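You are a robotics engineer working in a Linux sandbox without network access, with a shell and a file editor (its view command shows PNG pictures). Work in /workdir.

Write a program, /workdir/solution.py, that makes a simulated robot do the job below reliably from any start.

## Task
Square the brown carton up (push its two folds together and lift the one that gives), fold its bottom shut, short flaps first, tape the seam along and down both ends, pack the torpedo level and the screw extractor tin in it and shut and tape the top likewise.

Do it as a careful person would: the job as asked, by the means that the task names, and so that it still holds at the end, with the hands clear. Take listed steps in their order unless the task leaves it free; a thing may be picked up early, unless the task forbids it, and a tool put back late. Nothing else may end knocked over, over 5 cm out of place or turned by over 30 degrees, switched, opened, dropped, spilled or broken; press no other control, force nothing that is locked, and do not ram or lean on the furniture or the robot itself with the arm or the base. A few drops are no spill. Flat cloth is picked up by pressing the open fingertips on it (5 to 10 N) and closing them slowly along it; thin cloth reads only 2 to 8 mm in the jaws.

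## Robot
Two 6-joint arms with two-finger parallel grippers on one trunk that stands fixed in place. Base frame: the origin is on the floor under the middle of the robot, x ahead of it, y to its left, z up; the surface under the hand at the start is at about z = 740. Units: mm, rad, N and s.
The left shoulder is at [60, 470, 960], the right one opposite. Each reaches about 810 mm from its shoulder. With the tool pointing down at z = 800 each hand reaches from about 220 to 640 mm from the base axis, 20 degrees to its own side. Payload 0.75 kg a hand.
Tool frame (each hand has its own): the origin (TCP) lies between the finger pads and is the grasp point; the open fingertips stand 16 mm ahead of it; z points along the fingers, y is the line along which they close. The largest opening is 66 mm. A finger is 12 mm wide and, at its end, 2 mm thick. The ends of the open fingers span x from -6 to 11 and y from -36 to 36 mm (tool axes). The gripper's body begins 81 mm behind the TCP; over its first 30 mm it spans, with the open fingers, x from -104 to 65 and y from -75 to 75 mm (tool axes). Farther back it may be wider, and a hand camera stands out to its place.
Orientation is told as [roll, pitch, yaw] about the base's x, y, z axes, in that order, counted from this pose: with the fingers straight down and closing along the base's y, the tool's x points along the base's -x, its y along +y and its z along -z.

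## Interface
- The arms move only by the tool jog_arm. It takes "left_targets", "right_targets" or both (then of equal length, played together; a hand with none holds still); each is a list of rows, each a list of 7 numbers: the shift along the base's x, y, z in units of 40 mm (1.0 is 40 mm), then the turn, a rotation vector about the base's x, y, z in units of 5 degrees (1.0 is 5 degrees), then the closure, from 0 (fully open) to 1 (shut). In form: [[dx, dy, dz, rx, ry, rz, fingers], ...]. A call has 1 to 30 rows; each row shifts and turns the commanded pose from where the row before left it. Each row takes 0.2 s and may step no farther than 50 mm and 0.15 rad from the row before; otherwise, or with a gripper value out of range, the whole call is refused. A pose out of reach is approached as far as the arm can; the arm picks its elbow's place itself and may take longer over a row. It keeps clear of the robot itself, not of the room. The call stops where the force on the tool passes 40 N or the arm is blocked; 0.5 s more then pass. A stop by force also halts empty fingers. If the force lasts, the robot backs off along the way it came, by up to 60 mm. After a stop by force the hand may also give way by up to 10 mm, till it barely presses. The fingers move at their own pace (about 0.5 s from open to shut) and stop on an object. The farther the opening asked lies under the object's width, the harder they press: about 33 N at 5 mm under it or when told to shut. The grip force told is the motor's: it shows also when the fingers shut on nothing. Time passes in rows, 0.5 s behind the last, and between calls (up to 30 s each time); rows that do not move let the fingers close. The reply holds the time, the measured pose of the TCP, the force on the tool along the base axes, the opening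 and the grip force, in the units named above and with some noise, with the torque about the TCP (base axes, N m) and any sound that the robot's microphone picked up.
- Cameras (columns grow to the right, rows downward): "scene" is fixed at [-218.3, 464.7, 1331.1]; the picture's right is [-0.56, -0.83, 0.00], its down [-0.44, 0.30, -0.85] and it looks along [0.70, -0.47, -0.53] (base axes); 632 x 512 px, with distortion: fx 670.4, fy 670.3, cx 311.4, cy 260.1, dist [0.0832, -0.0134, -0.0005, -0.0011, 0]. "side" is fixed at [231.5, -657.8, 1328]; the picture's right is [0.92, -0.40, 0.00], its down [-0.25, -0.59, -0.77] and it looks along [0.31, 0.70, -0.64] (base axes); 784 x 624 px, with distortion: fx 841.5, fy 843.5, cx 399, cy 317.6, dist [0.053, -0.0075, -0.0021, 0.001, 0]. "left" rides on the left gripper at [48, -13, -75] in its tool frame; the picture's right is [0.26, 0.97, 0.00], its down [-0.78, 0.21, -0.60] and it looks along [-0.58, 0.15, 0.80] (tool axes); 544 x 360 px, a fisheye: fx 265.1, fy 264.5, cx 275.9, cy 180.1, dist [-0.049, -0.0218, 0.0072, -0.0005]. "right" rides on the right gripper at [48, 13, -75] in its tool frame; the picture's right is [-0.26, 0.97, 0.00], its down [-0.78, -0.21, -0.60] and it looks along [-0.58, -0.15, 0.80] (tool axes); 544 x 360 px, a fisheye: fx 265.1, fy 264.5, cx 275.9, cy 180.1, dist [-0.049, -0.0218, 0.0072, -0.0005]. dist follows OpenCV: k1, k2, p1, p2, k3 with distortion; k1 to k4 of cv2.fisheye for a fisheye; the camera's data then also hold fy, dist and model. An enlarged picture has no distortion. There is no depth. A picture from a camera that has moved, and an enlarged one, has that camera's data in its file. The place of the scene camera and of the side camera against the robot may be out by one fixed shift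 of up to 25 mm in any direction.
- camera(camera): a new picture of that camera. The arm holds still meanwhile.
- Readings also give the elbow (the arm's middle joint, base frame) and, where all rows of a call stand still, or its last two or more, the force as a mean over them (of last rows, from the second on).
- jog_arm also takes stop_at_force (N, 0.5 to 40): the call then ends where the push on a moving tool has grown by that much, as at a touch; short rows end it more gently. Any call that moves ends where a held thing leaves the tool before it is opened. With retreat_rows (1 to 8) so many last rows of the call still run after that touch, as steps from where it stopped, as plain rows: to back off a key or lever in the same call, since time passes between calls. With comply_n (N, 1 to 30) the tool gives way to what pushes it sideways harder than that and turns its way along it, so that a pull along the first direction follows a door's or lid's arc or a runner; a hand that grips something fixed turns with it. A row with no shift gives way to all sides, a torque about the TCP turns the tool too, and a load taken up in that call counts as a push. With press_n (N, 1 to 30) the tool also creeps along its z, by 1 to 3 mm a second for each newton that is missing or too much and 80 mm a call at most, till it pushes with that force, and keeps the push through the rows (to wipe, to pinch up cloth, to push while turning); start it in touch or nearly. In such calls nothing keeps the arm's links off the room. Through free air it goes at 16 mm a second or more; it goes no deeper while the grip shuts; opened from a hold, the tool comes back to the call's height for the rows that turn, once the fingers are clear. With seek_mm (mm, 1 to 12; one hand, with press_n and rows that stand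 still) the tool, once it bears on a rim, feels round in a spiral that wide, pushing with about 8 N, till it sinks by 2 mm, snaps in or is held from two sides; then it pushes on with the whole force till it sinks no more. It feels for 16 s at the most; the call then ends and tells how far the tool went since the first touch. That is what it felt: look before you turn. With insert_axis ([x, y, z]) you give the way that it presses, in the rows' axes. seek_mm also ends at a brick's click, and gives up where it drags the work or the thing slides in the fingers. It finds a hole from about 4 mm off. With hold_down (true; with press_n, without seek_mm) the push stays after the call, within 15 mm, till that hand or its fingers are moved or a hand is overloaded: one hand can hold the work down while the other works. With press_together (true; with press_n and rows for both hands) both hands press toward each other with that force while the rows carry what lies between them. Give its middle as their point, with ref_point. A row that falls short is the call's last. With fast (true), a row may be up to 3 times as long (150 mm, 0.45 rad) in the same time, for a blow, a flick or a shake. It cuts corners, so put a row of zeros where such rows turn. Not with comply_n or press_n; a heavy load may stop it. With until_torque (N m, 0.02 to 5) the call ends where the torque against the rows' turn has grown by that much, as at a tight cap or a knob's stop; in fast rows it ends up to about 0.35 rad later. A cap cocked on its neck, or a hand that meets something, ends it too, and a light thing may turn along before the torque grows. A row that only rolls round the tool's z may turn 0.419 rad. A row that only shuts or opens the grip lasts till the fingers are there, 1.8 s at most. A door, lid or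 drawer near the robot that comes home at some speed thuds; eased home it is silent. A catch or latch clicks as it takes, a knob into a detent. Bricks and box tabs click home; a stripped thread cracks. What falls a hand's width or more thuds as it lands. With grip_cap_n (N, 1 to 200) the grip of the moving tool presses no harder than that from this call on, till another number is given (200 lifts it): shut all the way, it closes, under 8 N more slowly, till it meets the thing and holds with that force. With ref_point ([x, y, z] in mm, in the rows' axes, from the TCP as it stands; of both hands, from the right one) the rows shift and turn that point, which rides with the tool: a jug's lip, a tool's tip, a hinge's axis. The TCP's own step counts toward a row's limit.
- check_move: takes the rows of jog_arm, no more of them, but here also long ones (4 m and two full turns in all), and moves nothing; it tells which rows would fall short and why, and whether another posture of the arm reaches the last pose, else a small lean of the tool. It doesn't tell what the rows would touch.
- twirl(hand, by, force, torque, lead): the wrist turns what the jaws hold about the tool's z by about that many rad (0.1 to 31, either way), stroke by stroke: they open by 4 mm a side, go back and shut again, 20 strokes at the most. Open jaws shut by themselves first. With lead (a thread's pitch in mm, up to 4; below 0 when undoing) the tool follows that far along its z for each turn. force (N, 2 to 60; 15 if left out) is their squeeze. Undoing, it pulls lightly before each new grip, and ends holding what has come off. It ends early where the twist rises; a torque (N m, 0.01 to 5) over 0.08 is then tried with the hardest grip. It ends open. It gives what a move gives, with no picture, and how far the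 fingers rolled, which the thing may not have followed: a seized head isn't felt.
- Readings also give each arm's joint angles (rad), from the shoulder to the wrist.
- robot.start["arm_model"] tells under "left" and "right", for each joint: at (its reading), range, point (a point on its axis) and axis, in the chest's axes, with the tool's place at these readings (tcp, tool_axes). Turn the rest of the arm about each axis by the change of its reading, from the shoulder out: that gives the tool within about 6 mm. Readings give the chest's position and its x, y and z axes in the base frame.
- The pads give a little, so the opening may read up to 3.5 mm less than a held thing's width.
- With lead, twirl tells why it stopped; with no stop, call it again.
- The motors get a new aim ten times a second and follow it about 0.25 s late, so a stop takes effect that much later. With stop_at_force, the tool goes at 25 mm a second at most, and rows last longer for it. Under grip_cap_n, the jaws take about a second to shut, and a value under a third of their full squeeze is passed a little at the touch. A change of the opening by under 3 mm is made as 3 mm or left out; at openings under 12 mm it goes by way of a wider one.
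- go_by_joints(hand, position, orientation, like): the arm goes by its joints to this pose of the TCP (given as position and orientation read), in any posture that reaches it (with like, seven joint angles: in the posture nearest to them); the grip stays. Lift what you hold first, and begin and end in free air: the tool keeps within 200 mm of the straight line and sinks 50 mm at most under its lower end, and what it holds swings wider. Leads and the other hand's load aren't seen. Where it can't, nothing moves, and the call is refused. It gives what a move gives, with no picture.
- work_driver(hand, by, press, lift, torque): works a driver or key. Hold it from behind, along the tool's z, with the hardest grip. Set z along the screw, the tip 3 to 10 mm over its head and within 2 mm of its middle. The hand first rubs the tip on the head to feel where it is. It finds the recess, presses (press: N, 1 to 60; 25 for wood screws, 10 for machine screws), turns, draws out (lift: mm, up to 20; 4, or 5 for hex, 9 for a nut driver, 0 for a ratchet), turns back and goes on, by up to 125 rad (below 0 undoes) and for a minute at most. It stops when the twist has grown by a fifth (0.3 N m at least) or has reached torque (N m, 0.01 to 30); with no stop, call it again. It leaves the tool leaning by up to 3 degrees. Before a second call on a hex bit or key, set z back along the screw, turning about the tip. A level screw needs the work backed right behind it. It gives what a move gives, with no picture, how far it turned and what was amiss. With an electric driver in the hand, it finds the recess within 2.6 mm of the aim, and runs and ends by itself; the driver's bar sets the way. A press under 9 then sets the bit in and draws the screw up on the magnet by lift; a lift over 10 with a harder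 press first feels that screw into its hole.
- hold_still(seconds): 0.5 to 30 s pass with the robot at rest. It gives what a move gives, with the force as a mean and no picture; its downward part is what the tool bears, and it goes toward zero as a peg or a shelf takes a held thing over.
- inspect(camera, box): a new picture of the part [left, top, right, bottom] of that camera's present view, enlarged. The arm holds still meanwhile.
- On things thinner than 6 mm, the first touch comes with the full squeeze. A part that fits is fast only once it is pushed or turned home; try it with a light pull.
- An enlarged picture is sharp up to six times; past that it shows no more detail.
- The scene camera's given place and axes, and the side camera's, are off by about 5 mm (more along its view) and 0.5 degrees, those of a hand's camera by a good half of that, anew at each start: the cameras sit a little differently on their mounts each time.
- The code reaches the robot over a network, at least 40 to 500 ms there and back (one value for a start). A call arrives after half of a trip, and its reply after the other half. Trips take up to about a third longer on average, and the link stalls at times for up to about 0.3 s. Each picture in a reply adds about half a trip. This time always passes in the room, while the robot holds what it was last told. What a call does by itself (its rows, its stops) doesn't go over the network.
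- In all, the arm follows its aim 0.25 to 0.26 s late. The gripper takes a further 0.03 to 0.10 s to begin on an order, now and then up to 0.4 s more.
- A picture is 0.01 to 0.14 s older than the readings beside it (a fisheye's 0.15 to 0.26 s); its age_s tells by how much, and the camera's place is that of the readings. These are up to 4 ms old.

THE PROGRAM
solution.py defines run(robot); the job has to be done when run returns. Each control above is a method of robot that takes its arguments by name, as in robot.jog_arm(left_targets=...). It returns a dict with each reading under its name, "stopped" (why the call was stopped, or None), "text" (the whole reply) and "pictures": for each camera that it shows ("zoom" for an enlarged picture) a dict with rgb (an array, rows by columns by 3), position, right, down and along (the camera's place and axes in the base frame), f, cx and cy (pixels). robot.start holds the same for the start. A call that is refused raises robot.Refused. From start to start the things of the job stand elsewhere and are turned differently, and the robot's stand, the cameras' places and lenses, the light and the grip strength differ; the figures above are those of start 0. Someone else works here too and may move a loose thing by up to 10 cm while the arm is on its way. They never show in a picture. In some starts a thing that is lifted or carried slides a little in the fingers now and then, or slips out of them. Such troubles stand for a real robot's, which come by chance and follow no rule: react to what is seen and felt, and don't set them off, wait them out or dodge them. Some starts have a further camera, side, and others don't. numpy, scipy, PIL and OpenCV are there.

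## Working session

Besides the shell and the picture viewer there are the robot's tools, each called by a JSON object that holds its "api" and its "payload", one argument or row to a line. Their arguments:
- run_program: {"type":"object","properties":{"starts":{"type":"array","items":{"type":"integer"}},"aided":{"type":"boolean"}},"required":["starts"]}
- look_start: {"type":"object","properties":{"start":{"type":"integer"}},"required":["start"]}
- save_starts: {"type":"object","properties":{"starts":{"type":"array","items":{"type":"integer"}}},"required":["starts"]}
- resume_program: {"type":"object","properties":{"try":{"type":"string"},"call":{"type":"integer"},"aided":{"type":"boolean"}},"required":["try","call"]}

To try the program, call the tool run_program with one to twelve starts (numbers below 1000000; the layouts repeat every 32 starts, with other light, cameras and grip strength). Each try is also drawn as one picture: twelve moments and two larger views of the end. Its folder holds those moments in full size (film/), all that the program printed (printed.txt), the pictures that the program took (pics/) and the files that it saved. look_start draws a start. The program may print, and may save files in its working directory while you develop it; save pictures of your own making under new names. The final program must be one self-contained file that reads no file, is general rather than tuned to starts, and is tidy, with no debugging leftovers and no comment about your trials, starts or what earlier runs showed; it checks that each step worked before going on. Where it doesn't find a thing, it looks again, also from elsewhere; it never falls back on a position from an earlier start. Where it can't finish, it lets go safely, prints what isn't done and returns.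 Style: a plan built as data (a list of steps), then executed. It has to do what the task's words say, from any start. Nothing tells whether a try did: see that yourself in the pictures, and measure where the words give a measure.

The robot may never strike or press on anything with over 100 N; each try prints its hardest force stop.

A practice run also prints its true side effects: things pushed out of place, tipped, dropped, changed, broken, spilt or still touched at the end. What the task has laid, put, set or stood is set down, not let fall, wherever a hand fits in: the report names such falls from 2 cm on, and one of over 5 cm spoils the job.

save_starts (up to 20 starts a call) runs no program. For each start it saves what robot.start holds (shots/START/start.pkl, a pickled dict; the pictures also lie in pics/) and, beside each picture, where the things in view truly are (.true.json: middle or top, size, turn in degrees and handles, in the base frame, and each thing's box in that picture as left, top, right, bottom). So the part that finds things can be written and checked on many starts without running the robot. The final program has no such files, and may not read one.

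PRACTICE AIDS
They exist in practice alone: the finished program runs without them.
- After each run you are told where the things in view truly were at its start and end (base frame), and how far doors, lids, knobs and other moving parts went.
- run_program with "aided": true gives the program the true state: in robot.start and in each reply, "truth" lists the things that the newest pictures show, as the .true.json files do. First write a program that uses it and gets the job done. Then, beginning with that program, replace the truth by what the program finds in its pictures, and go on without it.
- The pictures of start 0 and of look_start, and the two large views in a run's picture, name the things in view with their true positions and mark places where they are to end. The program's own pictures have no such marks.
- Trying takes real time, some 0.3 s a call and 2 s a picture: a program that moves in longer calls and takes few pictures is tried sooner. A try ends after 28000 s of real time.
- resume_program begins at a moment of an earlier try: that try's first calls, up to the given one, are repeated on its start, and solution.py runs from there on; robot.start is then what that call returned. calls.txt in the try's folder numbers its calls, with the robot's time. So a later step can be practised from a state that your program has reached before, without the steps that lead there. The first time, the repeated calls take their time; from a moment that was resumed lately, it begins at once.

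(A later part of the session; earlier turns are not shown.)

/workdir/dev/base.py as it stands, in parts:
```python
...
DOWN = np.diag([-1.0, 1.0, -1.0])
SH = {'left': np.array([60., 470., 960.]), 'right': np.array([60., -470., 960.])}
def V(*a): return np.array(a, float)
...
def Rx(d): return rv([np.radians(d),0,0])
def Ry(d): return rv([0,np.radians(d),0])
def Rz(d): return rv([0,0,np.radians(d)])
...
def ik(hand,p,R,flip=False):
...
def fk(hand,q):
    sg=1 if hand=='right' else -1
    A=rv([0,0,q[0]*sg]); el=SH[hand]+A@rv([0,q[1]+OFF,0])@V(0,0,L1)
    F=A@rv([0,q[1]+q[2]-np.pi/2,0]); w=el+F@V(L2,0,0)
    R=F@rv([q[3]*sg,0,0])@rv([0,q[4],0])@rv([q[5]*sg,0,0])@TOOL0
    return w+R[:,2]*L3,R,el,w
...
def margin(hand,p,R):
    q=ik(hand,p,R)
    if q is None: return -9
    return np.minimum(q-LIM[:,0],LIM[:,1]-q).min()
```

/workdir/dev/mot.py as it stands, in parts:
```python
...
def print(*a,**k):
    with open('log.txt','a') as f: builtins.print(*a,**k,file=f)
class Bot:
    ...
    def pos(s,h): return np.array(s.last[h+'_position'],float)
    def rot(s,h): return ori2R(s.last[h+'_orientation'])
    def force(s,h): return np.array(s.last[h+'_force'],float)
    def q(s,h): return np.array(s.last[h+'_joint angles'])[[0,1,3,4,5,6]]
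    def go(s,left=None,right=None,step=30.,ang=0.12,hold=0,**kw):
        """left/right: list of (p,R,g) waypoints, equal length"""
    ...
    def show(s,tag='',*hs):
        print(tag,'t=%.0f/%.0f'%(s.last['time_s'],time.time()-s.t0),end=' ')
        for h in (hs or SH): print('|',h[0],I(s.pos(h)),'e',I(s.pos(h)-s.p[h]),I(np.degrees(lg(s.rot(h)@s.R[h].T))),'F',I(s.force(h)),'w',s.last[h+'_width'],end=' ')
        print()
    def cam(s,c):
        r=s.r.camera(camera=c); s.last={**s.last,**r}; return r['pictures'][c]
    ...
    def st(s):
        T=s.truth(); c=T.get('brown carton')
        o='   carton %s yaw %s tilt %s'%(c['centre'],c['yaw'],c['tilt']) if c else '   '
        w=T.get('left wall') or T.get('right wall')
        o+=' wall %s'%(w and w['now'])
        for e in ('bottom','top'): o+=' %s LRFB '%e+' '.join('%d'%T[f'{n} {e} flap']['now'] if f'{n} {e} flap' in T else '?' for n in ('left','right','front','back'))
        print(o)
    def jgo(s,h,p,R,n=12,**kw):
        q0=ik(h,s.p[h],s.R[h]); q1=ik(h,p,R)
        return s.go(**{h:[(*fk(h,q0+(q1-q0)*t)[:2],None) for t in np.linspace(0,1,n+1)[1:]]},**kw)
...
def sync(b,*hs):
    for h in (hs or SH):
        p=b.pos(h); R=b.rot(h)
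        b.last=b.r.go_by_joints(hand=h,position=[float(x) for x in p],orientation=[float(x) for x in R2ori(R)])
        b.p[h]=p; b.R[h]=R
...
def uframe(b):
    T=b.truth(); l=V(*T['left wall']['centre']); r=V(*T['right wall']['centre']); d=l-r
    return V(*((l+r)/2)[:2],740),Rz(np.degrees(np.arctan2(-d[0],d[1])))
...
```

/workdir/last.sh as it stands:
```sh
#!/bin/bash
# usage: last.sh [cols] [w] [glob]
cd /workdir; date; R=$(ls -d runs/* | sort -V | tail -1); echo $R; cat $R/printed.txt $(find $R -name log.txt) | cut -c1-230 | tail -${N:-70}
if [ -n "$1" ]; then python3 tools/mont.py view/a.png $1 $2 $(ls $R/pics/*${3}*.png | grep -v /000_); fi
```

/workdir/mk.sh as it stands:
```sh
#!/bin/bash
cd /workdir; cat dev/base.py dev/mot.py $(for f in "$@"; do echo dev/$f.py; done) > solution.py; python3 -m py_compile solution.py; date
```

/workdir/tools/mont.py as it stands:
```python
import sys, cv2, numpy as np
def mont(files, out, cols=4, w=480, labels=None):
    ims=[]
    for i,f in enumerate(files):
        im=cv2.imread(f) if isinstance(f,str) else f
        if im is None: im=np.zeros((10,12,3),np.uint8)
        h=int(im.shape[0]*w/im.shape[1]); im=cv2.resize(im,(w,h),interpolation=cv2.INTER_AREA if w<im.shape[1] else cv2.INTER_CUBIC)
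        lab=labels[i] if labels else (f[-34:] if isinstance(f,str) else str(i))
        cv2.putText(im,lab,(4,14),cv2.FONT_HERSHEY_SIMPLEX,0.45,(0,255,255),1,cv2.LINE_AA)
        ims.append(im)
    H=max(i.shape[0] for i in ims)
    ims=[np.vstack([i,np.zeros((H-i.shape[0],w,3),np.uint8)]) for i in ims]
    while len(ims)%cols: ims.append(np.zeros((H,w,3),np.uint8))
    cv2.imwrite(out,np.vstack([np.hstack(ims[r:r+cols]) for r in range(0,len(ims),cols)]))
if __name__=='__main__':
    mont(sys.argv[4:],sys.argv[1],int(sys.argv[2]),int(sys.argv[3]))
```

```bash
cd /workdir; cat runs/020_start19/log.txt | cut -c1-200; sed -n '/^def run/,$p' runs/020_start19/solution.py; cat runs/021_start19/log.txt | cut -c1-200; cat runs/019_start19/calls.txt | tail -30 | cut -c1-150; python3 tools/mont.py view/a.png 3 520 $(ls runs/020_start19/pics/*.png | tail -6)
```

```text
[ 429.5 -133.   740. ] [0.02 1.   0.  ]
beside t=121/21 | l (434 31 992) e (1 6 17) (2 -1 -1) F (2 -1 5) w 66.1 | r (427 -296 992) e (1 -5 17) (0 -1 2) F (2 -1 4) w 66.1 
   carton [342.0, -134.0, 876.0] yaw -91.0 tilt 90 wall 92.0 bottom LRFB 0 0 0 0 top LRFB 0 0 0 0
90 t=124/27 | l (434 -47 966) e (3 6 20) (1 0 -1) F (-14 19 -1) w 65.8 | r (426 -215 962) e (-2 -3 16) (1 -1 2) F (-10 -6 4) w 66.1 
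   carton [340.0, -133.0, 876.0] yaw -91.0 tilt 90 wall 90.1 bottom LRFB 60 62 0 0 top LRFB 0 0 2 0
145 t=128/33 | l (424 -42 897) e (-7 0 -6) (3 1 -2) F (18 -26 2) w 65.8 | r (426 -221 924) e (-1 3 20) (1 -1 2) F (3 4 8) w 66.1 
   carton [339.0, -133.0, 876.0] yaw -91.0 tilt 90 wall 89.6 bottom LRFB 149 119 0 0 top LRFB 0 0 2 0
   TEXT ['left hand out of reach, approached as far as the arm can: row 6 (row 6: the arm is stretched; short by 13.0 mm and 0.0 rad)']
out t=130/37 | l (429 -50 972) e (-2 4 -74) (2 0 -2) F (-4 4 0) w 66.1 | r (426 -214 969) e (-2 -2 -77) (-1 1 3) F (-1 0 -8) w 66.1 
   carton [340.0, -131.0, 876.0] yaw -91.0 tilt 90 wall 89.3 bottom LRFB 80 63 0 0 top LRFB 0 0 1 0
def run(robot):
    b=Bot(robot); b.cam('side')
    O,F=uframe(b); print(O,F[:,1])
    def look(): b.cam('side'); b.st()
    shorts(b,O,F,183,look)
    b.cam('left'); b.cam('right'); b.cam('scene')
[ 427. -133.  740.] [0.02 1.   0.  ]
beside t=136/7 | l (309 -76 988) e (-1 0 -12) (1 1 0) F (4 -8 4) w 0.0 | r (543 -190 979) e (-1 0 -22) (-1 2 0) F (22 7 2) w 0.0 
   carton [339.0, -128.0, 876.0] yaw -90.0 tilt 90 wall 89.0 bottom LRFB 80 63 0 0 top LRFB 0 0 1 0
20 t=139/11 | l (352 -76 996) e (-5 1 -9) (1 0 0) F (-13 16 -3) w 0.0 | r (502 -195 983) e (5 -5 -22) (-1 2 0) F (21 4 2) w 0.0 
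   carton [348.0, -110.0, 876.0] yaw -107.0 tilt 90 wall 90.9 bottom LRFB 80 63 3 6 top LRFB 0 0 0 0
   TEXT ['stopped in row 5 (left hand): the force on the tool passed its limit at 40 N (the readings are from after the stop); the commanded pose is now the measured one']
STOPPED stopped in row 5 (left hand): the force on the tool passed its limit at 40 N (the readings are from after the stop); the commanded pose is now the measured one
45 t=141/16 | l (358 -85 995) e (0 0 0) (0 0 0) F (9 -12 4) w 0.0 | r (497 -220 987) e (0 0 0) (0 0 0) F (-12 -6 -3) w 0.0 
   carton [353.0, -115.0, 876.0] yaw -116.0 tilt 90 wall 91.0 bottom LRFB 80 63 2 6 top LRFB 0 0 0 0
   TEXT ['stopped in row 5 (left hand): the force on the tool passed its limit at 40 N (the readings are from after the stop); the commanded pose is now the measured one']
STOPPED stopped in row 5 (left hand): the force on the tool passed its limit at 40 N (the readings are from after the stop); the commanded pose is now the measured one
70 t=143/20 | l (362 -81 995) e (0 0 0) (0 0 0) F (-3 5 -1) w 0.0 | r (495 -219 988) e (0 0 0) (0 0 0) F (-12 -4 -6) w 0.0 
   carton [357.0, -111.0, 876.0] yaw -118.0 tilt 90 wall 91.0 bottom LRFB 80 63 3 7 top LRFB 0 0 0 0
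   TEXT ['stopped in row 6 (left hand): the force on the tool passed its limit at 40 N (the readings are from after the stop); the commanded pose is now the measured one']
STOPPED stopped in row 6 (left hand): the force on the tool passed its limit at 40 N (the readings are from after the stop); the commanded pose is now the measured one
95 t=145/24 | l (366 -85 995) e (0 0 0) (0 0 0) F (8 -11 4) w 0.0 | r (494 -228 988) e (0 0 0) (0 0 0) F (-12 -6 -4) w 0.0 
   carton [360.0, -113.0, 876.0] yaw -121.0 tilt 90 wall 90.9 bottom LRFB 80 63 3 6 top LRFB 0 0 0 0
30 64.0 s jog_arm
31 67.1 s jog_arm
32 72.6 s jog_arm
33 74.2 s jog_arm
34 74.4 s camera
35 76.1 s jog_arm
36 76.3 s camera
37 77.2 s jog_arm
38 77.4 s camera
39 78.4 s jog_arm
40 78.6 s camera
41 79.5 s jog_arm
42 79.7 s camera
43 80.8 s jog_arm
44 81.0 s camera
45 82.2 s jog_arm
46 82.3 s camera
47 83.7 s jog_arm
48 83.8 s camera
49 86.0 s jog_arm
50 86.2 s camera
51 91.9 s hold_still
52 92.1 s camera
53 95.9 s jog_arm
54 96.0 s camera
55 98.4 s jog_arm
56 98.5 s camera
57 100.5 s jog_arm
58 102.4 s jog_arm
59 102.5 s camera
```

View /workdir/view/a.png

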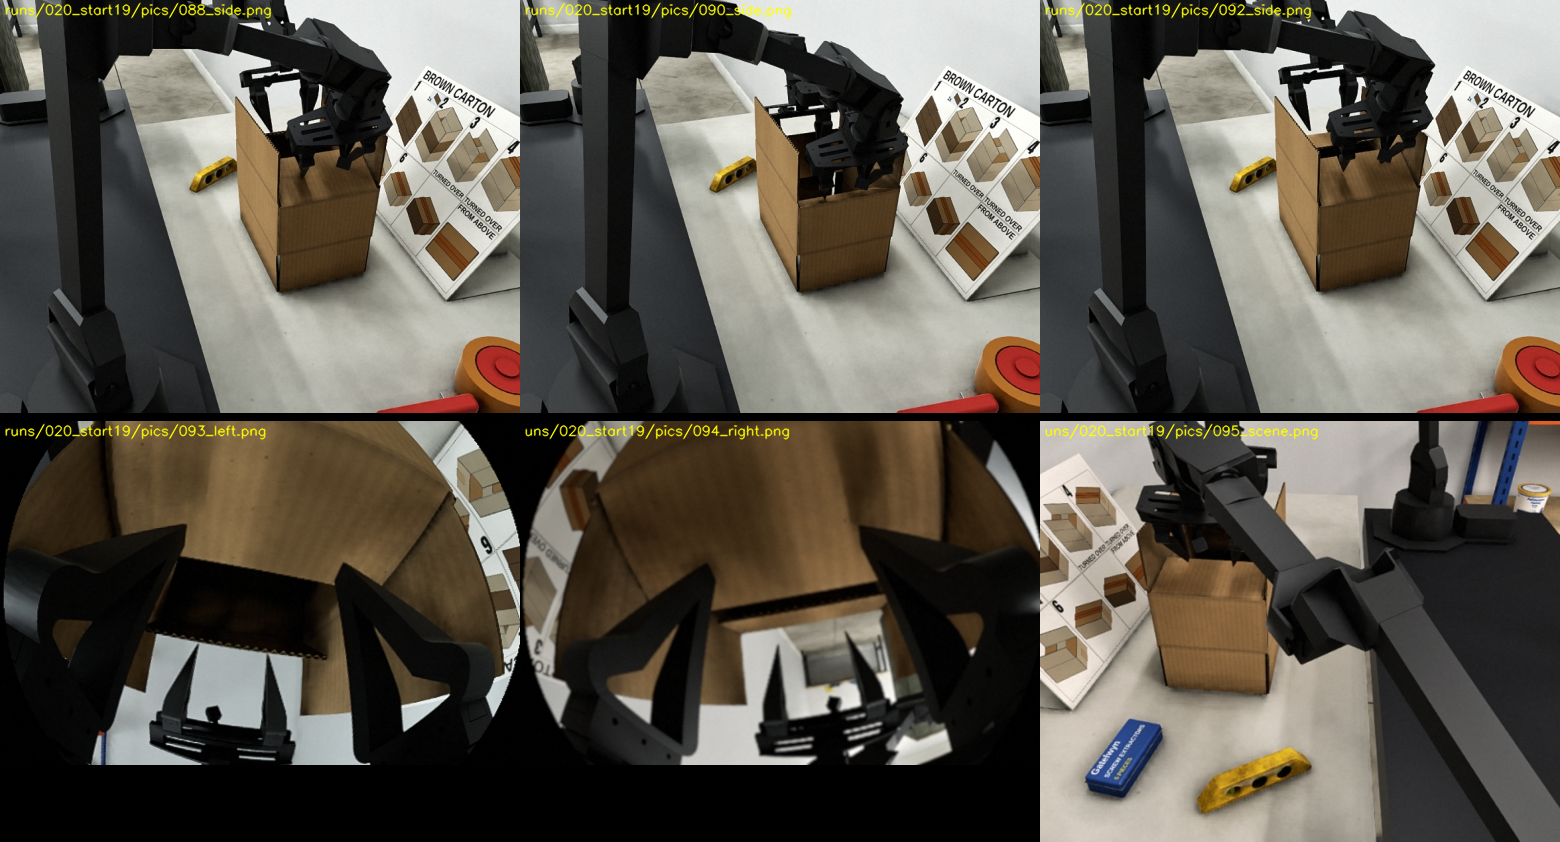

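```bash
cd /workdir; ls view runs/00[6-9]*/pics runs/005*/pics | tr '\n' ' '; for r in 007 008 009; do echo == $r; sed -n '/^def run/,$p' runs/${r}_start25/solution.py; done | cut -c1-200
```

```text
runs/005_start11/pics: 000_left.json 000_left.png 000_right.json 000_right.png 000_scene.json 000_scene.png 000_side.json 000_side.png 013_left.json 013_left.png 014_right.json 014_right.png 015_scene.json 015_scene.png 022_left.json 022_left.png 023_right.json 023_right.png 024_scene.json 024_scene.png 026_scene.json 026_scene.png 028_scene.json 028_scene.png 030_scene.json 030_scene.png 032_scene.json 032_scene.png 034_scene.json 034_scene.png 036_scene.json 036_scene.png 038_scene.json 038_scene.png 040_scene.json 040_scene.png 042_scene.json 042_scene.png 045_scene.json 045_scene.png  runs/006_start25/pics: 000_left.json 000_left.png 000_right.json 000_right.png 000_scene.json 000_scene.png 000_side.json 000_side.png 002_right.json 002_right.png 005_right.json 005_right.png 007_right.json 007_right.png 010_right.json 010_right.png 012_right.json 012_right.png 013_side.json 013_side.png 016_right.json 016_right.png 021_right.json 021_right.png 022_side.json 022_side.png 032_right.json 032_right.png 033_side.json 033_side.png 035_side.json 035_side.png 037_side.json 037_side.png 040_side.json 040_side.png 043_side.json 043_side.png 044_right.json 044_right.png 045_scene.json 045_scene.png 047_side.json 047_side.png 049_side.json 049_side.png 052_side.json 052_side.png 053_right.json 053_right.png  runs/007_start25/pics: 026_side.json 026_side.png 032_left.json 032_left.png 033_side.json 033_side.png 036_side.json 036_side.png 038_side.json 038_side.png 041_side.json 041_side.png 042_left.json 042_left.png 044_side.json 044_side.png 047_side.json 047_side.png 048_left.json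 048_left.png 049_zoom.json 049_zoom.png  runs/008_start25/pics: 029_side.json 029_side.png 031_zoom.json 031_zoom.png 034_zoom.json 034_zoom.png 037_side.json 037_side.png 040_zoom.json 040_zoom.png 042_zoom.json 042_zoom.png 046_side.json 046_side.png 048_zoom.json 048_zoom.png 051_zoom.json 051_zoom.png 055_side.json 055_side.png 057_zoom.json 057_zoom.png 060_zoom.json 060_zoom.png 064_side.json 064_side.png 066_zoom.json 066_zoom.png 069_zoom.json 069_zoom.png  runs/009_start25/pics: 026_zoom.json 026_zoom.png 029_zoom.json 029_zoom.png 031_zoom.json 031_zoom.png 034_zoom.json 034_zoom.png 038_zoom.json 038_zoom.png 040_zoom.json 040_zoom.png 043_zoom.json 043_zoom.png 045_zoom.json 045_zoom.png 048_zoom.json 048_zoom.png  view: a.png b.png == 007
def run(robot):
    b=Bot(robot); b.g['right']=1
    TG=Ry(-36)@DOWN; GP=V(-187,32,8)
    def gp(p,head,lean):
        Rg=Rz(head)@Rx(-lean)@np.column_stack([[0,0,-1],[0,-1,0],[-1,0,0]])
        return p+Rg@GP,Rg@TG
    RL=Rx(-30)@Rz(-90)@DOWN
    b.to('left',V(430,-20,850),RL);b.to('left',V(430,-30,752),RL,step=15)
    y=-310
    b.to('right',*gp(V(520,y,800),90,0),step=20); b.cam('side'); b.gs()
    for z in (775,766,760,755):
        b.to('right',*gp(V(520,y,z),90,0),step=10); b.show(z,'right')
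    b.cam('left');b.cam('side');b.gs()
    for x in (500,460,420):
        b.to('right',*gp(V(x,y,755),90,0),step=5); b.show(x,'right'); b.cam('side'); b.gs()
    b.cam('left')
    for z in (785,810):
        b.to('right',*gp(V(400,y,z),90,0),step=5); b.show(z,'right'); b.cam('side'); b.gs();b.st()
    b.cam('left'); b.zoom('side',[100,180,400,420])
== 008
def run(robot):
    b=Bot(robot); b.g['right']=1
    TG=Ry(-36)@DOWN; GP=V(-187,32,8)
    def gp(p,head,lean):
        Rg=Rz(head)@Rx(-lean)@np.column_stack([[0,0,-1],[0,-1,0],[-1,0,0]])
        return p+Rg@GP,Rg@TG
    RL=Rx(-30)@Rz(-90)@DOWN
    b.to('left',V(430,-30,850),RL);b.to('left',V(430,-50,748),RL,step=15)
    y=-310
    for lean,x0,x1,z in ((0,470,400,742),(0,400,470,742),(40,520,440,748),(70,520,440,755),(-25,440,380,748)):
        b.to('right',*gp(V(x0,y,800),90,lean),step=20)
        b.to('right',*gp(V(x0,y,z),90,lean),step=10,hold=4); b.show(lean,'right');b.cam('side'); b.gs()
        b.to('right',*gp(V(x1,y,z),90,lean),step=5); b.show(lean,'right'); b.zoom('side',[100,180,400,420])
        b.to('right',*gp(V(x1,y,800),90,lean),step=10);  b.zoom('side',[100,180,400,420])
== 009
def run(robot):
    b=Bot(robot); b.g['right']=1
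    TG=Ry(-36)@DOWN; GP=V(-187,32,8)
    def gp(p,head,lean):
        Rg=Rz(head)@Rx(-lean)@np.column_stack([[0,0,-1],[0,-1,0],[-1,0,0]])
        return p+Rg@GP,Rg@TG
    Z=[200,200,520,480]
    y=-92
    for lean,x0,x1,z in ((20,430,340,748),(20,510,430,748)):
        b.to('right',*gp(V(x0,y,800),90,lean),step=20)
        b.to('right',*gp(V(x0,y,z),90,lean),step=10,hold=4); b.show(lean,'right');b.zoom('side',Z); b.gs();b.st()
        b.to('right',*gp(V((x0+x1)/2,y,z),90,lean),step=5); b.show(lean,'right'); b.zoom('side',Z);b.st()
        b.to('right',*gp(V(x1,y,z),90,lean),step=5); b.show(lean,'right'); b.zoom('side',Z);b.st()
        b.to('right',*gp(V(x1,y,800),90,lean),step=10);  b.zoom('side',Z);b.st()
    b.to('right',*gp(V(480,-300,830),90,lean),step=20);  b.zoom('side',Z);b.st()
```

```bash
cd /workdir; python3 tools/mont.py view/a.png 3 560 runs/006_start25/pics/002_right.png runs/006_start25/pics/005_right.png runs/006_start25/pics/016_right.png runs/007_start25/pics/032_left.png runs/007_start25/pics/049_zoom.png runs/009_start25/pics/029_zoom.png; cat runs/006_start25/log.txt | cut -c1-260 | head -30
```

```text
   gun {'centre': [430.0, -531.0, 769.0], 'yaw': 7.0, 'tilt': 0, 'foot_top_z': [740.0, 798.0], 'handles': [[339.0, -560.0, 769.0]]}
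above t=6/9 | r (357 -557 837) e (1 2 9) (1 -1 1) F (1 -1 4) w 59.1 
at t=9/12 | r (385 -554 773) e (-5 1 6) (1 0 0) F (-7 3 6) w 59.1 
shut t=11/16 | r (386 -554 772) e (-4 1 5) (1 0 0) F (-7 0 3) w 21.6 
   gun {'centre': [430.0, -532.0, 769.0], 'yaw': 7.0, 'tilt': 0, 'foot_top_z': [740.0, 798.0], 'handles': [[340.0, -560.0, 769.0]]}
lift t=15/23 | r (382 -551 858) e (-8 4 -9) (2 2 1) F (1 1 -13) w 21.6 
   gun {'centre': [425.0, -528.0, 852.0], 'yaw': 8.0, 'tilt': 5, 'foot_top_z': [809.0, 895.0], 'handles': [[335.0, -558.0, 858.0]]}
wait t=19/30 | r (383 -551 859) e (-7 3 -8) (1 2 1) F (4 0 -12) w 21.6 
   gun {'centre': [426.0, -528.0, 853.0], 'yaw': 8.0, 'tilt': 5, 'foot_top_z': [810.0, 896.0], 'handles': [[336.0, -558.0, 860.0]]}
vert t=30/50 | r (510 -450 1000) e (-2 -2 -4) (-2 1 -1) F (-15 5 -5) w 21.6 
   gun {'centre': [527.0, -443.0, 956.0], 'yaw': 104.0, 'tilt': 95, 'foot_top_z': [799.0, 1112.0], 'handles': [[511.0, -451.0, 1049.0]]}
780 t=33/52 | r (512 -449 965) e (0 -1 1) (-1 1 -1) F (3 -2 0) w 21.6 
765 t=34/53 | r (511 -449 951) e (-1 -1 2) (-1 1 0) F (2 -2 1) w 21.6 
758 t=35/55 | r (512 -449 944) e (0 -1 2) (-1 1 0) F (3 -1 0) w 21.6 
754 t=36/57 | r (512 -449 943) e (0 -1 5) (-1 1 0) F (3 -2 6) w 21.6 
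750 t=37/59 | r (513 -448 942) e (1 0 8) (-1 1 -1) F (2 -2 8) w 21.6 
746 t=38/60 | r (514 -448 942) e (2 0 12) (-1 1 -1) F (3 -4 10) w 21.6 
742 t=39/62 | r (514 -448 941) e (2 0 15) (0 1 -2) F (4 -3 15) w 21.6 
   gun {'centre': [531.0, -440.0, 897.0], 'yaw': 105.0, 'tilt': 97, 'foot_top_z': [739.0, 1054.0], 'handles': [[516.0, -451.0, 990.0]]}
460 t=42/69 | r (498 -448 940) e (6 0 12) (1 1 -2) F (13 -6 14) w 21.6 
   gun {'centre': [513.0, -440.0, 896.0], 'yaw': 107.0, 'tilt': 97, 'foot_top_z': [738.0, 1055.0], 'handles': [[499.0, -451.0, 990.0]]}
440 t=44/74 | r (478 -448 940) e (6 0 12) (1 1 -2) F (13 -7 14) w 21.6 
   gun {'centre': [494.0, -440.0, 897.0], 'yaw': 106.0, 'tilt': 97, 'foot_top_z': [739.0, 1055.0], 'handles': [[480.0, -450.0, 990.0]]}
400 t=47/80 | r (438 -447 940) e (6 1 12) (1 1 -2) F (13 -6 14) w 21.9 
   gun {'centre': [454.0, -440.0, 896.0], 'yaw': 107.0, 'tilt': 97, 'foot_top_z': [738.0, 1055.0], 'handles': [[440.0, -450.0, 990.0]]}
360 t=50/86 | r (397 -447 938) e (5 1 10) (1 1 -2) F (11 -6 13) w 21.9 
   gun {'centre': [412.0, -438.0, 894.0], 'yaw': 117.0, 'tilt': 97, 'foot_top_z': [734.0, 1054.0], 'handles': [[401.0, -450.0, 988.0]]}
770 t=53/96 | r (390 -448 944) e (-2 0 -10) (0 2 -1) F (-1 0 -13) w 21.9 
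   gun {'centre': [404.0, -439.0, 900.0], 'yaw': 121.0, 'tilt': 97, 'foot_top_z': [739.0, 1060.0], 'handles': [[394.0, -451.0, 993.0]]}
800 t=56/101 | r (391 -448 974) e (-1 0 -10) (0 2 -1) F (0 0 -12) w 21.9 
```

View /workdir/view/a.png

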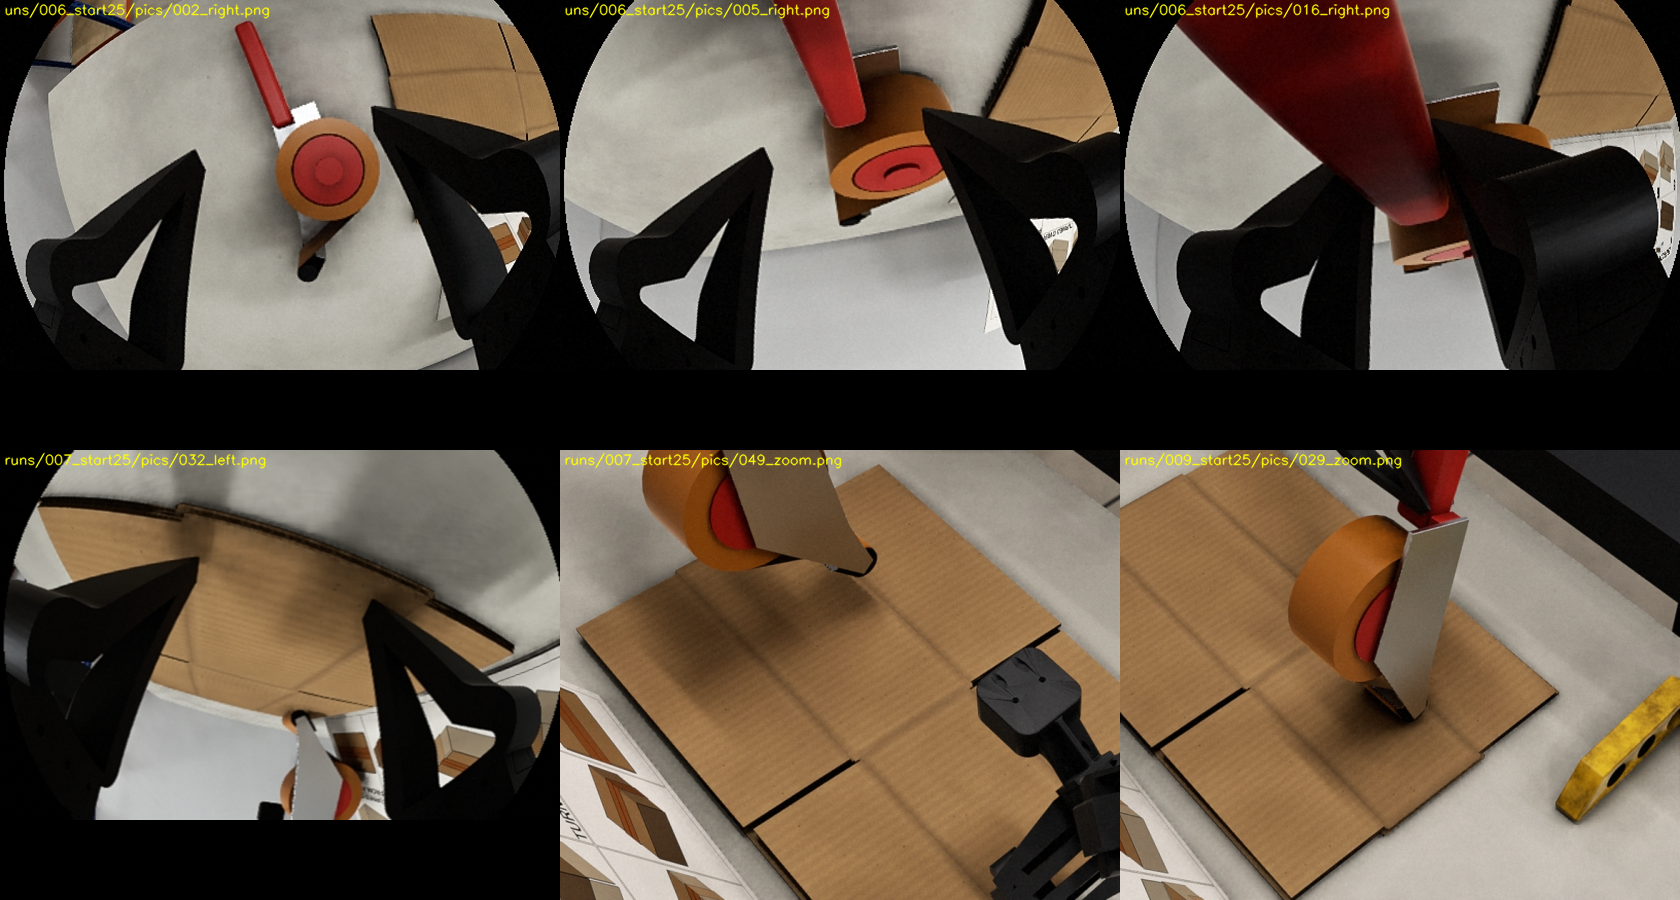

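```bash
cd /workdir; cat >> dev/mot.py <<'EOF'
def fix(b,n=2,tol=2.0,mask=(1,1,1),**T):
    for i in range(n):
        E={h:(np.asarray(p)-b.pos(h))*mask for h,p in T.items()}
        if max(np.linalg.norm(e) for e in E.values())<tol: break
        b.go(**{h:[(b.p[h]+e,None,None)] for h,e in E.items()},hold=1)
def pinch(b,O,F,zh,look,depth=25,g=1.0):
    R=F@Ry(-18)@DOWN
    def P(h,y,z): s=1 if h=='left' else -1; return O+F@V(15,s*(120+y),zh+z)-16*R[:,2]
    def both(y,z,g,**kw): b.go(**{h:[(P(h,y,z),R,g)] for h in SH},**kw)
    for h in SH: b.jgo(h,P(h,75,45),R)
    both(-18,42,0,step=15); fix(b,**{h:P(h,-18,42) for h in SH}); b.show('in'); look()
    both(-18,-depth-6,0,step=12); b.show('down'); look()
    b.go(**{h:[(P(h,-18+15*t,-depth-6),R,g*t) for t in (.2,.4,.6,.8,1)] for h in SH},hold=3); b.show('pinch'); look()
    b.go(**{h:[(P(h,-18+15*t,-depth-6),R,g*t) for t in (.66,.33,0)] for h in SH},hold=1)
    both(-18,60,0,step=15); b.show('up'); look()
EOF
cat > dev/e6.py <<'EOF'
def run(robot):
    b=Bot(robot); b.cam('side'); sync(b)
    O,F=uframe(b); print(O,F[:,1])
    def look(): b.cam('side'); b.st()
    pinch(b,O,F,183,look)
EOF
./mk.sh e6
```

```text
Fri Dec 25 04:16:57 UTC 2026
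```

{"api": "resume_program", "payload": {
  "try": "019_start19",
  "call": 59,
  "aided": true
}}

```text
start 19: the program ran to its end; ended at 129 s after 16 calls; force stops 0; side effects: none; picture: runs/023_start19/film.png
truly, at the start (base frame, mm): brown carton middle [356.0, -142.0, 742.0], turned -91.0 degrees; torpedo level middle [343.0, 150.0, 759.0], turned -143.0 degrees; brown carton inside top [311.0, -141.0, 828.0], turned -91.0 degrees; screw extractor tin middle [520.0, 143.0, 755.0], turned -100.0 degrees; brown carton left wall middle [357.0, -106.0, 749.0], turned to 2.0 degrees (shut 90.0, open 0.0); brown carton left bottom flap middle [267.0, -105.0, 749.0], turned to 0.0 degrees (shut 90.0, open 0.0); brown carton front bottom flap middle [262.0, -140.0, 742.0], turned to 0.0 degrees (shut 90.0, open 0.0); brown carton left top flap middle [447.0, -108.0, 749.0], turned to 0.0 degrees (shut 90.0, open 0.0); brown carton front top flap middle [450.0, -143.0, 742.0], turned to 0.0 degrees (shut 90.0, open 0.0); brown carton back wall middle [353.0, -311.0, 752.0], turned to 178.0 degrees (shut 90.0, open 0.0); brown carton back bottom flap middle [259.0, -310.0, 752.0], turned to 0.0 degrees (shut 90.0, open 0.0); brown carton back top flap middle [447.0, -313.0, 752.0], turned to 0.0 degrees (shut 90.0, open 0.0); brown carton right wall middle [352.0, -347.0, 745.0], turned to 2.0 degrees (shut 90.0, open 0.0); brown carton right bottom flap middle [263.0, -345.0, 745.0], turned to -0.0 degrees (shut 90.0, open 0.0); brown carton right top flap middle [442.0, -348.0, 745.0], turned to -0.0 degrees (shut 90.0, open 0.0)
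truly, at the end (base frame, mm): brown carton middle [340.0, -195.0, 876.0], turned -88.0 degrees; torpedo level middle [337.0, 166.0, 759.0], turned -148.0 degrees; brown carton inside top [426.0, -192.0, 921.0], turned -88.0 degrees; screw extractor tin middle [520.0, 143.0, 755.0], turned -100.0 degrees; brown carton right bottom flap middle [430.0, -278.0, 905.0], turned to 114.9 degrees (shut 90.0, open 0.0); brown carton right wall middle [430.0, -318.0, 876.0], turned to 87.5 degrees (shut 90.0, open 0.0); brown carton back bottom flap middle [514.0, -197.0, 970.0], turned to -1.4 degrees (shut 90.0, open 0.0); brown carton front bottom flap middle [339.0, -195.0, 970.0], turned to -1.2 degrees (shut 90.0, open 0.0); brown carton back wall middle [513.0, -197.0, 876.0], turned to 92.5 degrees (shut 90.0, open 0.0); brown carton left bottom flap middle [423.0, -88.0, 964.0], turned to 18.3 degrees (shut 90.0, open 0.0); brown carton left wall middle [423.0, -74.0, 876.0], turned to 87.5 degrees (shut 90.0, open 0.0); brown carton right top flap middle [430.0, -318.0, 787.0], turned to -0.0 degrees (shut 90.0, open 0.0); brown carton left top flap middle [423.0, -74.0, 787.0], turned to 0.0 degrees (shut 90.0, open 0.0); brown carton back top flap middle [512.0, -197.0, 783.0], turned to 1.1 degrees (shut 90.0, open 0.0); brown carton front top flap middle [340.0, -195.0, 783.0], turned to 0.9 degrees (shut 90.0, open 0.0); red tape gun middle [518.0, -537.0, 769.0], turned -8.0 degrees
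truly, parts that move: brown carton left wall turns from 90 (shut) to 0 (open) degrees: 2 at the start, 2 to 92 on the way, 87.5 at the end; brown carton left bottom flap turns from 90 (shut) to 0 (open) degrees: 0 at the start, 0 to 35.4 on the way, 18.3 at the end; brown carton front bottom flap turns from 90 (shut) to 0 (open) degrees: 0 at the start, -1.2 to 0.4 on the way, -1.2 at the end; brown carton left top flap turns from 90 (shut) to 0 (open) degrees: 0 at the start, 0 to 0 on the way, 0 at the end; brown carton front top flap turns from 90 (shut) to 0 (open) degrees: 0 at the start, 0 to 1.1 on the way, 0.9 at the end; brown carton back wall turns from 90 (shut) to 0 (open) degrees: 178 at the start, 88 to 178 on the way, 92.5 at the end; brown carton back bottom flap turns from 90 (shut) to 0 (open) degrees: 0 at the start, -1.7 to 0 on the way, -1.4 at the end; brown carton back top flap turns from 90 (shut) to 0 (open) degrees: 0 at the start, 0 to 1.1 on the way, 1.1 at the end
```

```bash
cd /workdir; ./last.sh 3 520
```

```text
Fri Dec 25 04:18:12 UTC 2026
runs/023_start19
[ 429.5 -133.   740. ] [0.02 1.   0.  ]
   TEXT ['left hand out of reach, approached as far as the arm can: row 5 (row 5: the arm is stretched; short by 4.0 mm and 0.0 rad)']
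   TEXT ['left hand out of reach, approached as far as the arm can: row 1 (row 1: the arm is stretched; short by 20.0 mm and 0.0 rad)']
   TEXT ['left hand out of reach, approached as far as the arm can: row 1 (row 1: the arm is stretched; short by 21.0 mm and 0.0 rad)']
in t=119/18 | l (451 10 973) e (28 125 -23) (1 0 2) F (-1 11 1) w 65.0 | r (438 -243 980) e (1 -68 -7) (-1 1 0) F (-10 -14 -3) w 65.0 
   carton [350.0, -117.0, 876.0] yaw -94.0 tilt 90 wall 85.8 bottom LRFB 35 50 0 -1 top LRFB 0 0 1 0
down t=122/23 | l (454 83 867) e (12 114 -41) (2 2 0) F (14 -16 -1) w 66.1 | r (436 -287 908) e (-1 -52 1) (1 0 0) F (3 4 9) w 66.1 
   carton [344.0, -161.0, 877.0] yaw -90.0 tilt 90 wall 87.4 bottom LRFB 18 135 -1 -1 top LRFB 0 0 0 1
pinch t=125/28 | l (454 98 867) e (12 115 -40) (2 2 0) F (12 -15 -2) w 0.0 | r (436 -304 901) e (-1 -53 -6) (0 1 0) F (8 6 5) w 7.6 
   carton [341.0, -183.0, 877.0] yaw -88.0 tilt 90 wall 87.3 bottom LRFB 18 172 -1 -1 top LRFB 0 0 0 1
up t=128/35 | l (457 84 953) e (16 116 -46) (2 2 0) F (0 2 -7) w 65.8 | r (435 -293 977) e (-3 -58 -22) (-1 2 0) F (-1 -1 -8) w 66.1 
   carton [340.0, -195.0, 876.0] yaw -88.0 tilt 90 wall 87.5 bottom LRFB 18 114 -1 -1 top LRFB 0 0 0 1
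```

View /workdir/view/a.png

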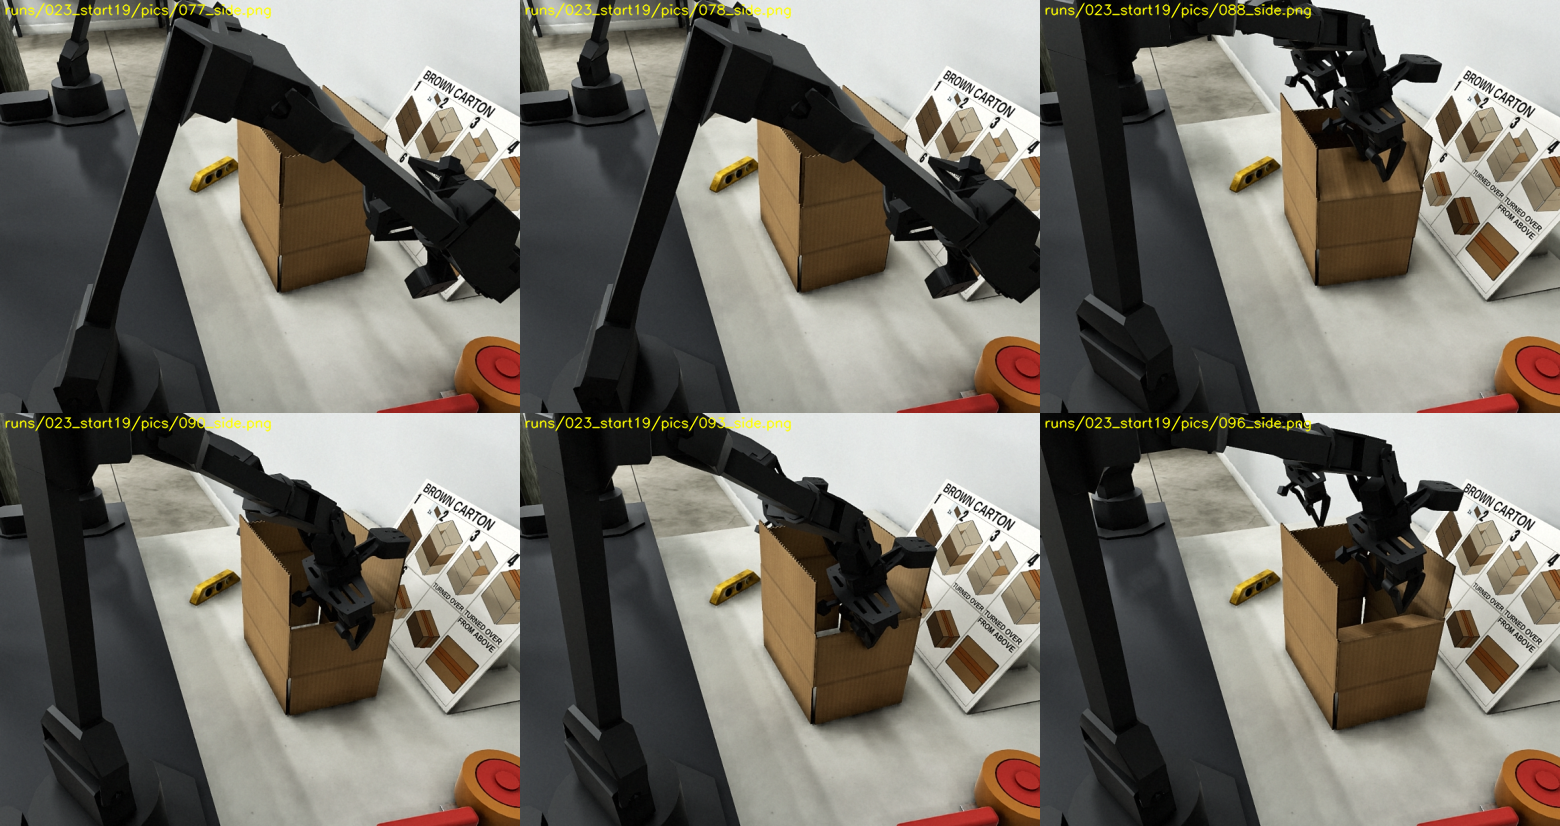

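```bash
cd /workdir; cat > dev/e6.py <<'EOF'
def run(robot):
    b=Bot(robot); rng=np.random.default_rng(int(b.pos('left')[0])); D=[]
    def rnd(h):
        s=1 if h=='left' else -1
        while 1:
            p=V(rng.uniform(300,470),s*rng.uniform(110,400),rng.uniform(930,1080))
            R=Rx(-s*rng.uniform(-10,80))@Ry(rng.uniform(-35,10))@Rz(rng.uniform(-90,90))@DOWN
            if margin(h,p,R)>0.2 and np.linalg.norm(p-R[:,2]*L3-SH[h])<580 and ik(h,p,R)[4]>0.4 and abs(ik(h,p,R)[5]-ik(h,b.p[h],b.R[h])[5])<1.5: return ik(h,p,R)
    for i in range(90):
        W={}
        for h in SH:
            q0=ik(h,b.p[h],b.R[h])
            if i%6==0: q1=rnd(h)
            else:
                while 1:
                    q1=q0+rng.normal(size=6)*[.02,.02,.025,.04,.04,.04]*(2 if i%6<3 else 0.7)
                    if np.linalg.norm(fk(h,q1)[3]-SH[h])<590 and q1[4]>0.2 and margin(h,*fk(h,q1)[:2])>0.05: break
            W[h]=[(*fk(h,q0+(q1-q0)*t)[:2],None) for t in np.linspace(0,1,(11 if i%6==0 else 2))[1:]]
        b.go(**W,hold=(2 if i%2 else 0))
        for h in SH: D.append((i,h,b.p[h],b.R[h],b.q(h),b.pos(h),b.rot(h),b.force(h),b.last['time_s']))
    pickle.dump(D,open('id.pkl','wb'))
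EOF
./mk.sh e6
```

```text
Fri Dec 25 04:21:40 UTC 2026
```

{"api": "run_program", "payload": {
  "starts": [19,51]
}}

```text
start 19: the program ran to its end; ended at 147 s after 90 calls; force stops 0; side effects: none; picture: runs/024_start19/film.png
truly, at the start (base frame, mm): brown carton middle [356.0, -142.0, 742.0], turned -91.0 degrees; torpedo level middle [343.0, 150.0, 759.0], turned -143.0 degrees; brown carton inside top [311.0, -141.0, 828.0], turned -91.0 degrees; screw extractor tin middle [520.0, 143.0, 755.0], turned -100.0 degrees; brown carton left wall middle [357.0, -106.0, 749.0], turned to 2.0 degrees (shut 90.0, open 0.0); brown carton left bottom flap middle [267.0, -105.0, 749.0], turned to 0.0 degrees (shut 90.0, open 0.0); brown carton front bottom flap middle [262.0, -140.0, 742.0], turned to 0.0 degrees (shut 90.0, open 0.0); brown carton left top flap middle [447.0, -108.0, 749.0], turned to 0.0 degrees (shut 90.0, open 0.0); brown carton front top flap middle [450.0, -143.0, 742.0], turned to 0.0 degrees (shut 90.0, open 0.0); brown carton back wall middle [353.0, -311.0, 752.0], turned to 178.0 degrees (shut 90.0, open 0.0); brown carton back bottom flap middle [259.0, -310.0, 752.0], turned to 0.0 degrees (shut 90.0, open 0.0); brown carton back top flap middle [447.0, -313.0, 752.0], turned to 0.0 degrees (shut 90.0, open 0.0); brown carton right wall middle [352.0, -347.0, 745.0], turned to 2.0 degrees (shut 90.0, open 0.0); brown carton right bottom flap middle [263.0, -345.0, 745.0], turned to -0.0 degrees (shut 90.0, open 0.0); brown carton right top flap middle [442.0, -348.0, 745.0], turned to -0.0 degrees (shut 90.0, open 0.0)
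truly, at the end (base frame, mm): brown carton middle [356.0, -142.0, 742.0], turned -91.0 degrees; torpedo level middle [343.0, 150.0, 759.0], turned -143.0 degrees; brown carton inside top [311.0, -141.0, 828.0], turned -91.0 degrees; screw extractor tin middle [520.0, 143.0, 755.0], turned -100.0 degrees; brown carton left wall middle [357.0, -106.0, 749.0], turned to 2.0 degrees (shut 90.0, open 0.0); brown carton left bottom flap middle [267.0, -105.0, 749.0], turned to 0.0 degrees (shut 90.0, open 0.0); brown carton front bottom flap middle [262.0, -140.0, 742.0], turned to 0.0 degrees (shut 90.0, open 0.0); brown carton left top flap middle [447.0, -108.0, 749.0], turned to 0.0 degrees (shut 90.0, open 0.0); brown carton back wall middle [353.0, -311.0, 752.0], turned to 178.0 degrees (shut 90.0, open 0.0); brown carton front top flap middle [450.0, -143.0, 742.0], turned to 0.0 degrees (shut 90.0, open 0.0); brown carton back bottom flap middle [259.0, -310.0, 752.0], turned to 0.0 degrees (shut 90.0, open 0.0); brown carton back top flap middle [447.0, -313.0, 752.0], turned to 0.0 degrees (shut 90.0, open 0.0); brown carton right wall middle [352.0, -347.0, 745.0], turned to 2.0 degrees (shut 90.0, open 0.0); brown carton right bottom flap middle [263.0, -345.0, 745.0], turned to -0.0 degrees (shut 90.0, open 0.0); brown carton right top flap middle [442.0, -348.0, 745.0], turned to -0.0 degrees (shut 90.0, open 0.0)
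truly, parts that move: brown carton left wall turns from 90 (shut) to 0 (open) degrees: 2 at the start, 2 to 2 on the way, 2 at the end; brown carton left bottom flap turns from 90 (shut) to 0 (open) degrees: 0 at the start, 0 to 0 on the way, 0 at the end; brown carton front bottom flap turns from 90 (shut) to 0 (open) degrees: 0 at the start, 0 to 0 on the way, 0 at the end; brown carton left top flap turns from 90 (shut) to 0 (open) degrees: 0 at the start, 0 to 0 on the way, 0 at the end; brown carton front top flap turns from 90 (shut) to 0 (open) degrees: 0 at the start, 0 to 0 on the way, 0 at the end; brown carton back wall turns from 90 (shut) to 0 (open) degrees: 178 at the start, 178 to 178 on the way, 178 at the end; brown carton back bottom flap turns from 90 (shut) to 0 (open) degrees: 0 at the start, 0 to 0 on the way, 0 at the end; brown carton back top flap turns from 90 (shut) to 0 (open) degrees: 0 at the start, 0 to 0 on the way, 0 at the end

start 51: the program ran to its end; ended at 170 s after 90 calls; force stops 0; side effects: none; picture: runs/024_start51/film.png
truly, at the start (base frame, mm): brown carton middle [356.0, -142.0, 742.0], turned -91.0 degrees; torpedo level middle [343.0, 150.0, 759.0], turned -143.0 degrees; brown carton inside top [311.0, -141.0, 828.0], turned -91.0 degrees; screw extractor tin middle [520.0, 143.0, 755.0], turned -100.0 degrees; brown carton left wall middle [357.0, -106.0, 749.0], turned to 2.0 degrees (shut 90.0, open 0.0); brown carton left bottom flap middle [267.0, -105.0, 749.0], turned to 0.0 degrees (shut 90.0, open 0.0); brown carton front bottom flap middle [262.0, -140.0, 742.0], turned to 0.0 degrees (shut 90.0, open 0.0); brown carton left top flap middle [447.0, -108.0, 749.0],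 turned to 0.0 degrees (shut 90.0, open 0.0); brown carton back wall middle [353.0, -311.0, 752.0], turned to 178.0 degrees (shut 90.0, open 0.0); brown carton back bottom flap middle [259.0, -310.0, 752.0], turned to 0.0 degrees (shut 90.0, open 0.0); brown carton front top flap middle [450.0, -143.0, 742.0], turned to 0.0 degrees (shut 90.0, open 0.0); brown carton right wall middle [352.0, -347.0, 745.0], turned to 2.0 degrees (shut 90.0, open 0.0); brown carton right bottom flap middle [263.0, -345.0, 745.0], turned to -0.0 degrees (shut 90.0, open 0.0); brown carton back top flap middle [447.0, -313.0, 752.0], turned to 0.0 degrees (shut 90.0, open 0.0); brown carton right top flap middle [442.0, -348.0, 745.0], turned to -0.0 degrees (shut 90.0, open 0.0)
truly, at the end (base frame, mm): brown carton middle [356.0, -142.0, 742.0], turned -91.0 degrees; torpedo level middle [343.0, 150.0, 759.0], turned -143.0 degrees; brown carton inside top [311.0, -141.0, 828.0], turned -91.0 degrees; screw extractor tin middle [520.0, 143.0, 755.0], turned -100.0 degrees; brown carton back wall middle [353.0, -311.0, 752.0], turned to 178.0 degrees (shut 90.0, open 0.0); brown carton back bottom flap middle [259.0, -310.0, 752.0], turned to 0.0 degrees (shut 90.0, open 0.0); brown carton right wall middle [352.0, -347.0, 745.0], turned to 2.0 degrees (shut 90.0, open 0.0); brown carton right bottom flap middle [263.0, -345.0, 745.0], turned to -0.0 degrees (shut 90.0, open 0.0); brown carton back top flap middle [447.0, -313.0, 752.0], turned to 0.0 degrees (shut 90.0, open 0.0); brown carton right top flap middle [442.0, -348.0, 745.0], turned to -0.0 degrees (shut 90.0, open 0.0); brown carton front bottom flap middle [262.0, -140.0, 742.0], turned to 0.0 degrees (shut 90.0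, open 0.0); brown carton left wall middle [357.0, -106.0, 749.0], turned to 2.0 degrees (shut 90.0, open 0.0); brown carton left bottom flap middle [267.0, -105.0, 749.0], turned to 0.0 degrees (shut 90.0, open 0.0); brown carton front top flap middle [450.0, -143.0, 742.0], turned to 0.0 degrees (shut 90.0, open 0.0); brown carton left top flap middle [447.0, -108.0, 749.0], turned to 0.0 degrees (shut 90.0, open 0.0); red tape gun middle [518.0, -537.0, 769.0], turned -8.0 degrees
truly, parts that move: brown carton left wall turns from 90 (shut) to 0 (open) degrees: 2 at the start, 2 to 2 on the way, 2 at the end; brown carton left bottom flap turns from 90 (shut) to 0 (open) degrees: 0 at the start, 0 to 0 on the way, 0 at the end; brown carton front bottom flap turns from 90 (shut) to 0 (open) degrees: 0 at the start, 0 to 0 on the way, 0 at the end; brown carton left top flap turns from 90 (shut) to 0 (open) degrees: 0 at the start, 0 to 0 on the way, 0 at the end; brown carton back wall turns from 90 (shut) to 0 (open) degrees: 178 at the start, 178 to 178 on the way, 178 at the end; brown carton back bottom flap turns from 90 (shut) to 0 (open) degrees: 0 at the start, 0 to 0 on the way, 0 at the end; brown carton front top flap turns from 90 (shut) to 0 (open) degrees: 0 at the start, 0 to 0 on the way, 0 at the end; brown carton right wall turns from 90 (shut) to 0 (open) degrees: 2 at the start, 2 to 2 on the way, 2 at the end
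```

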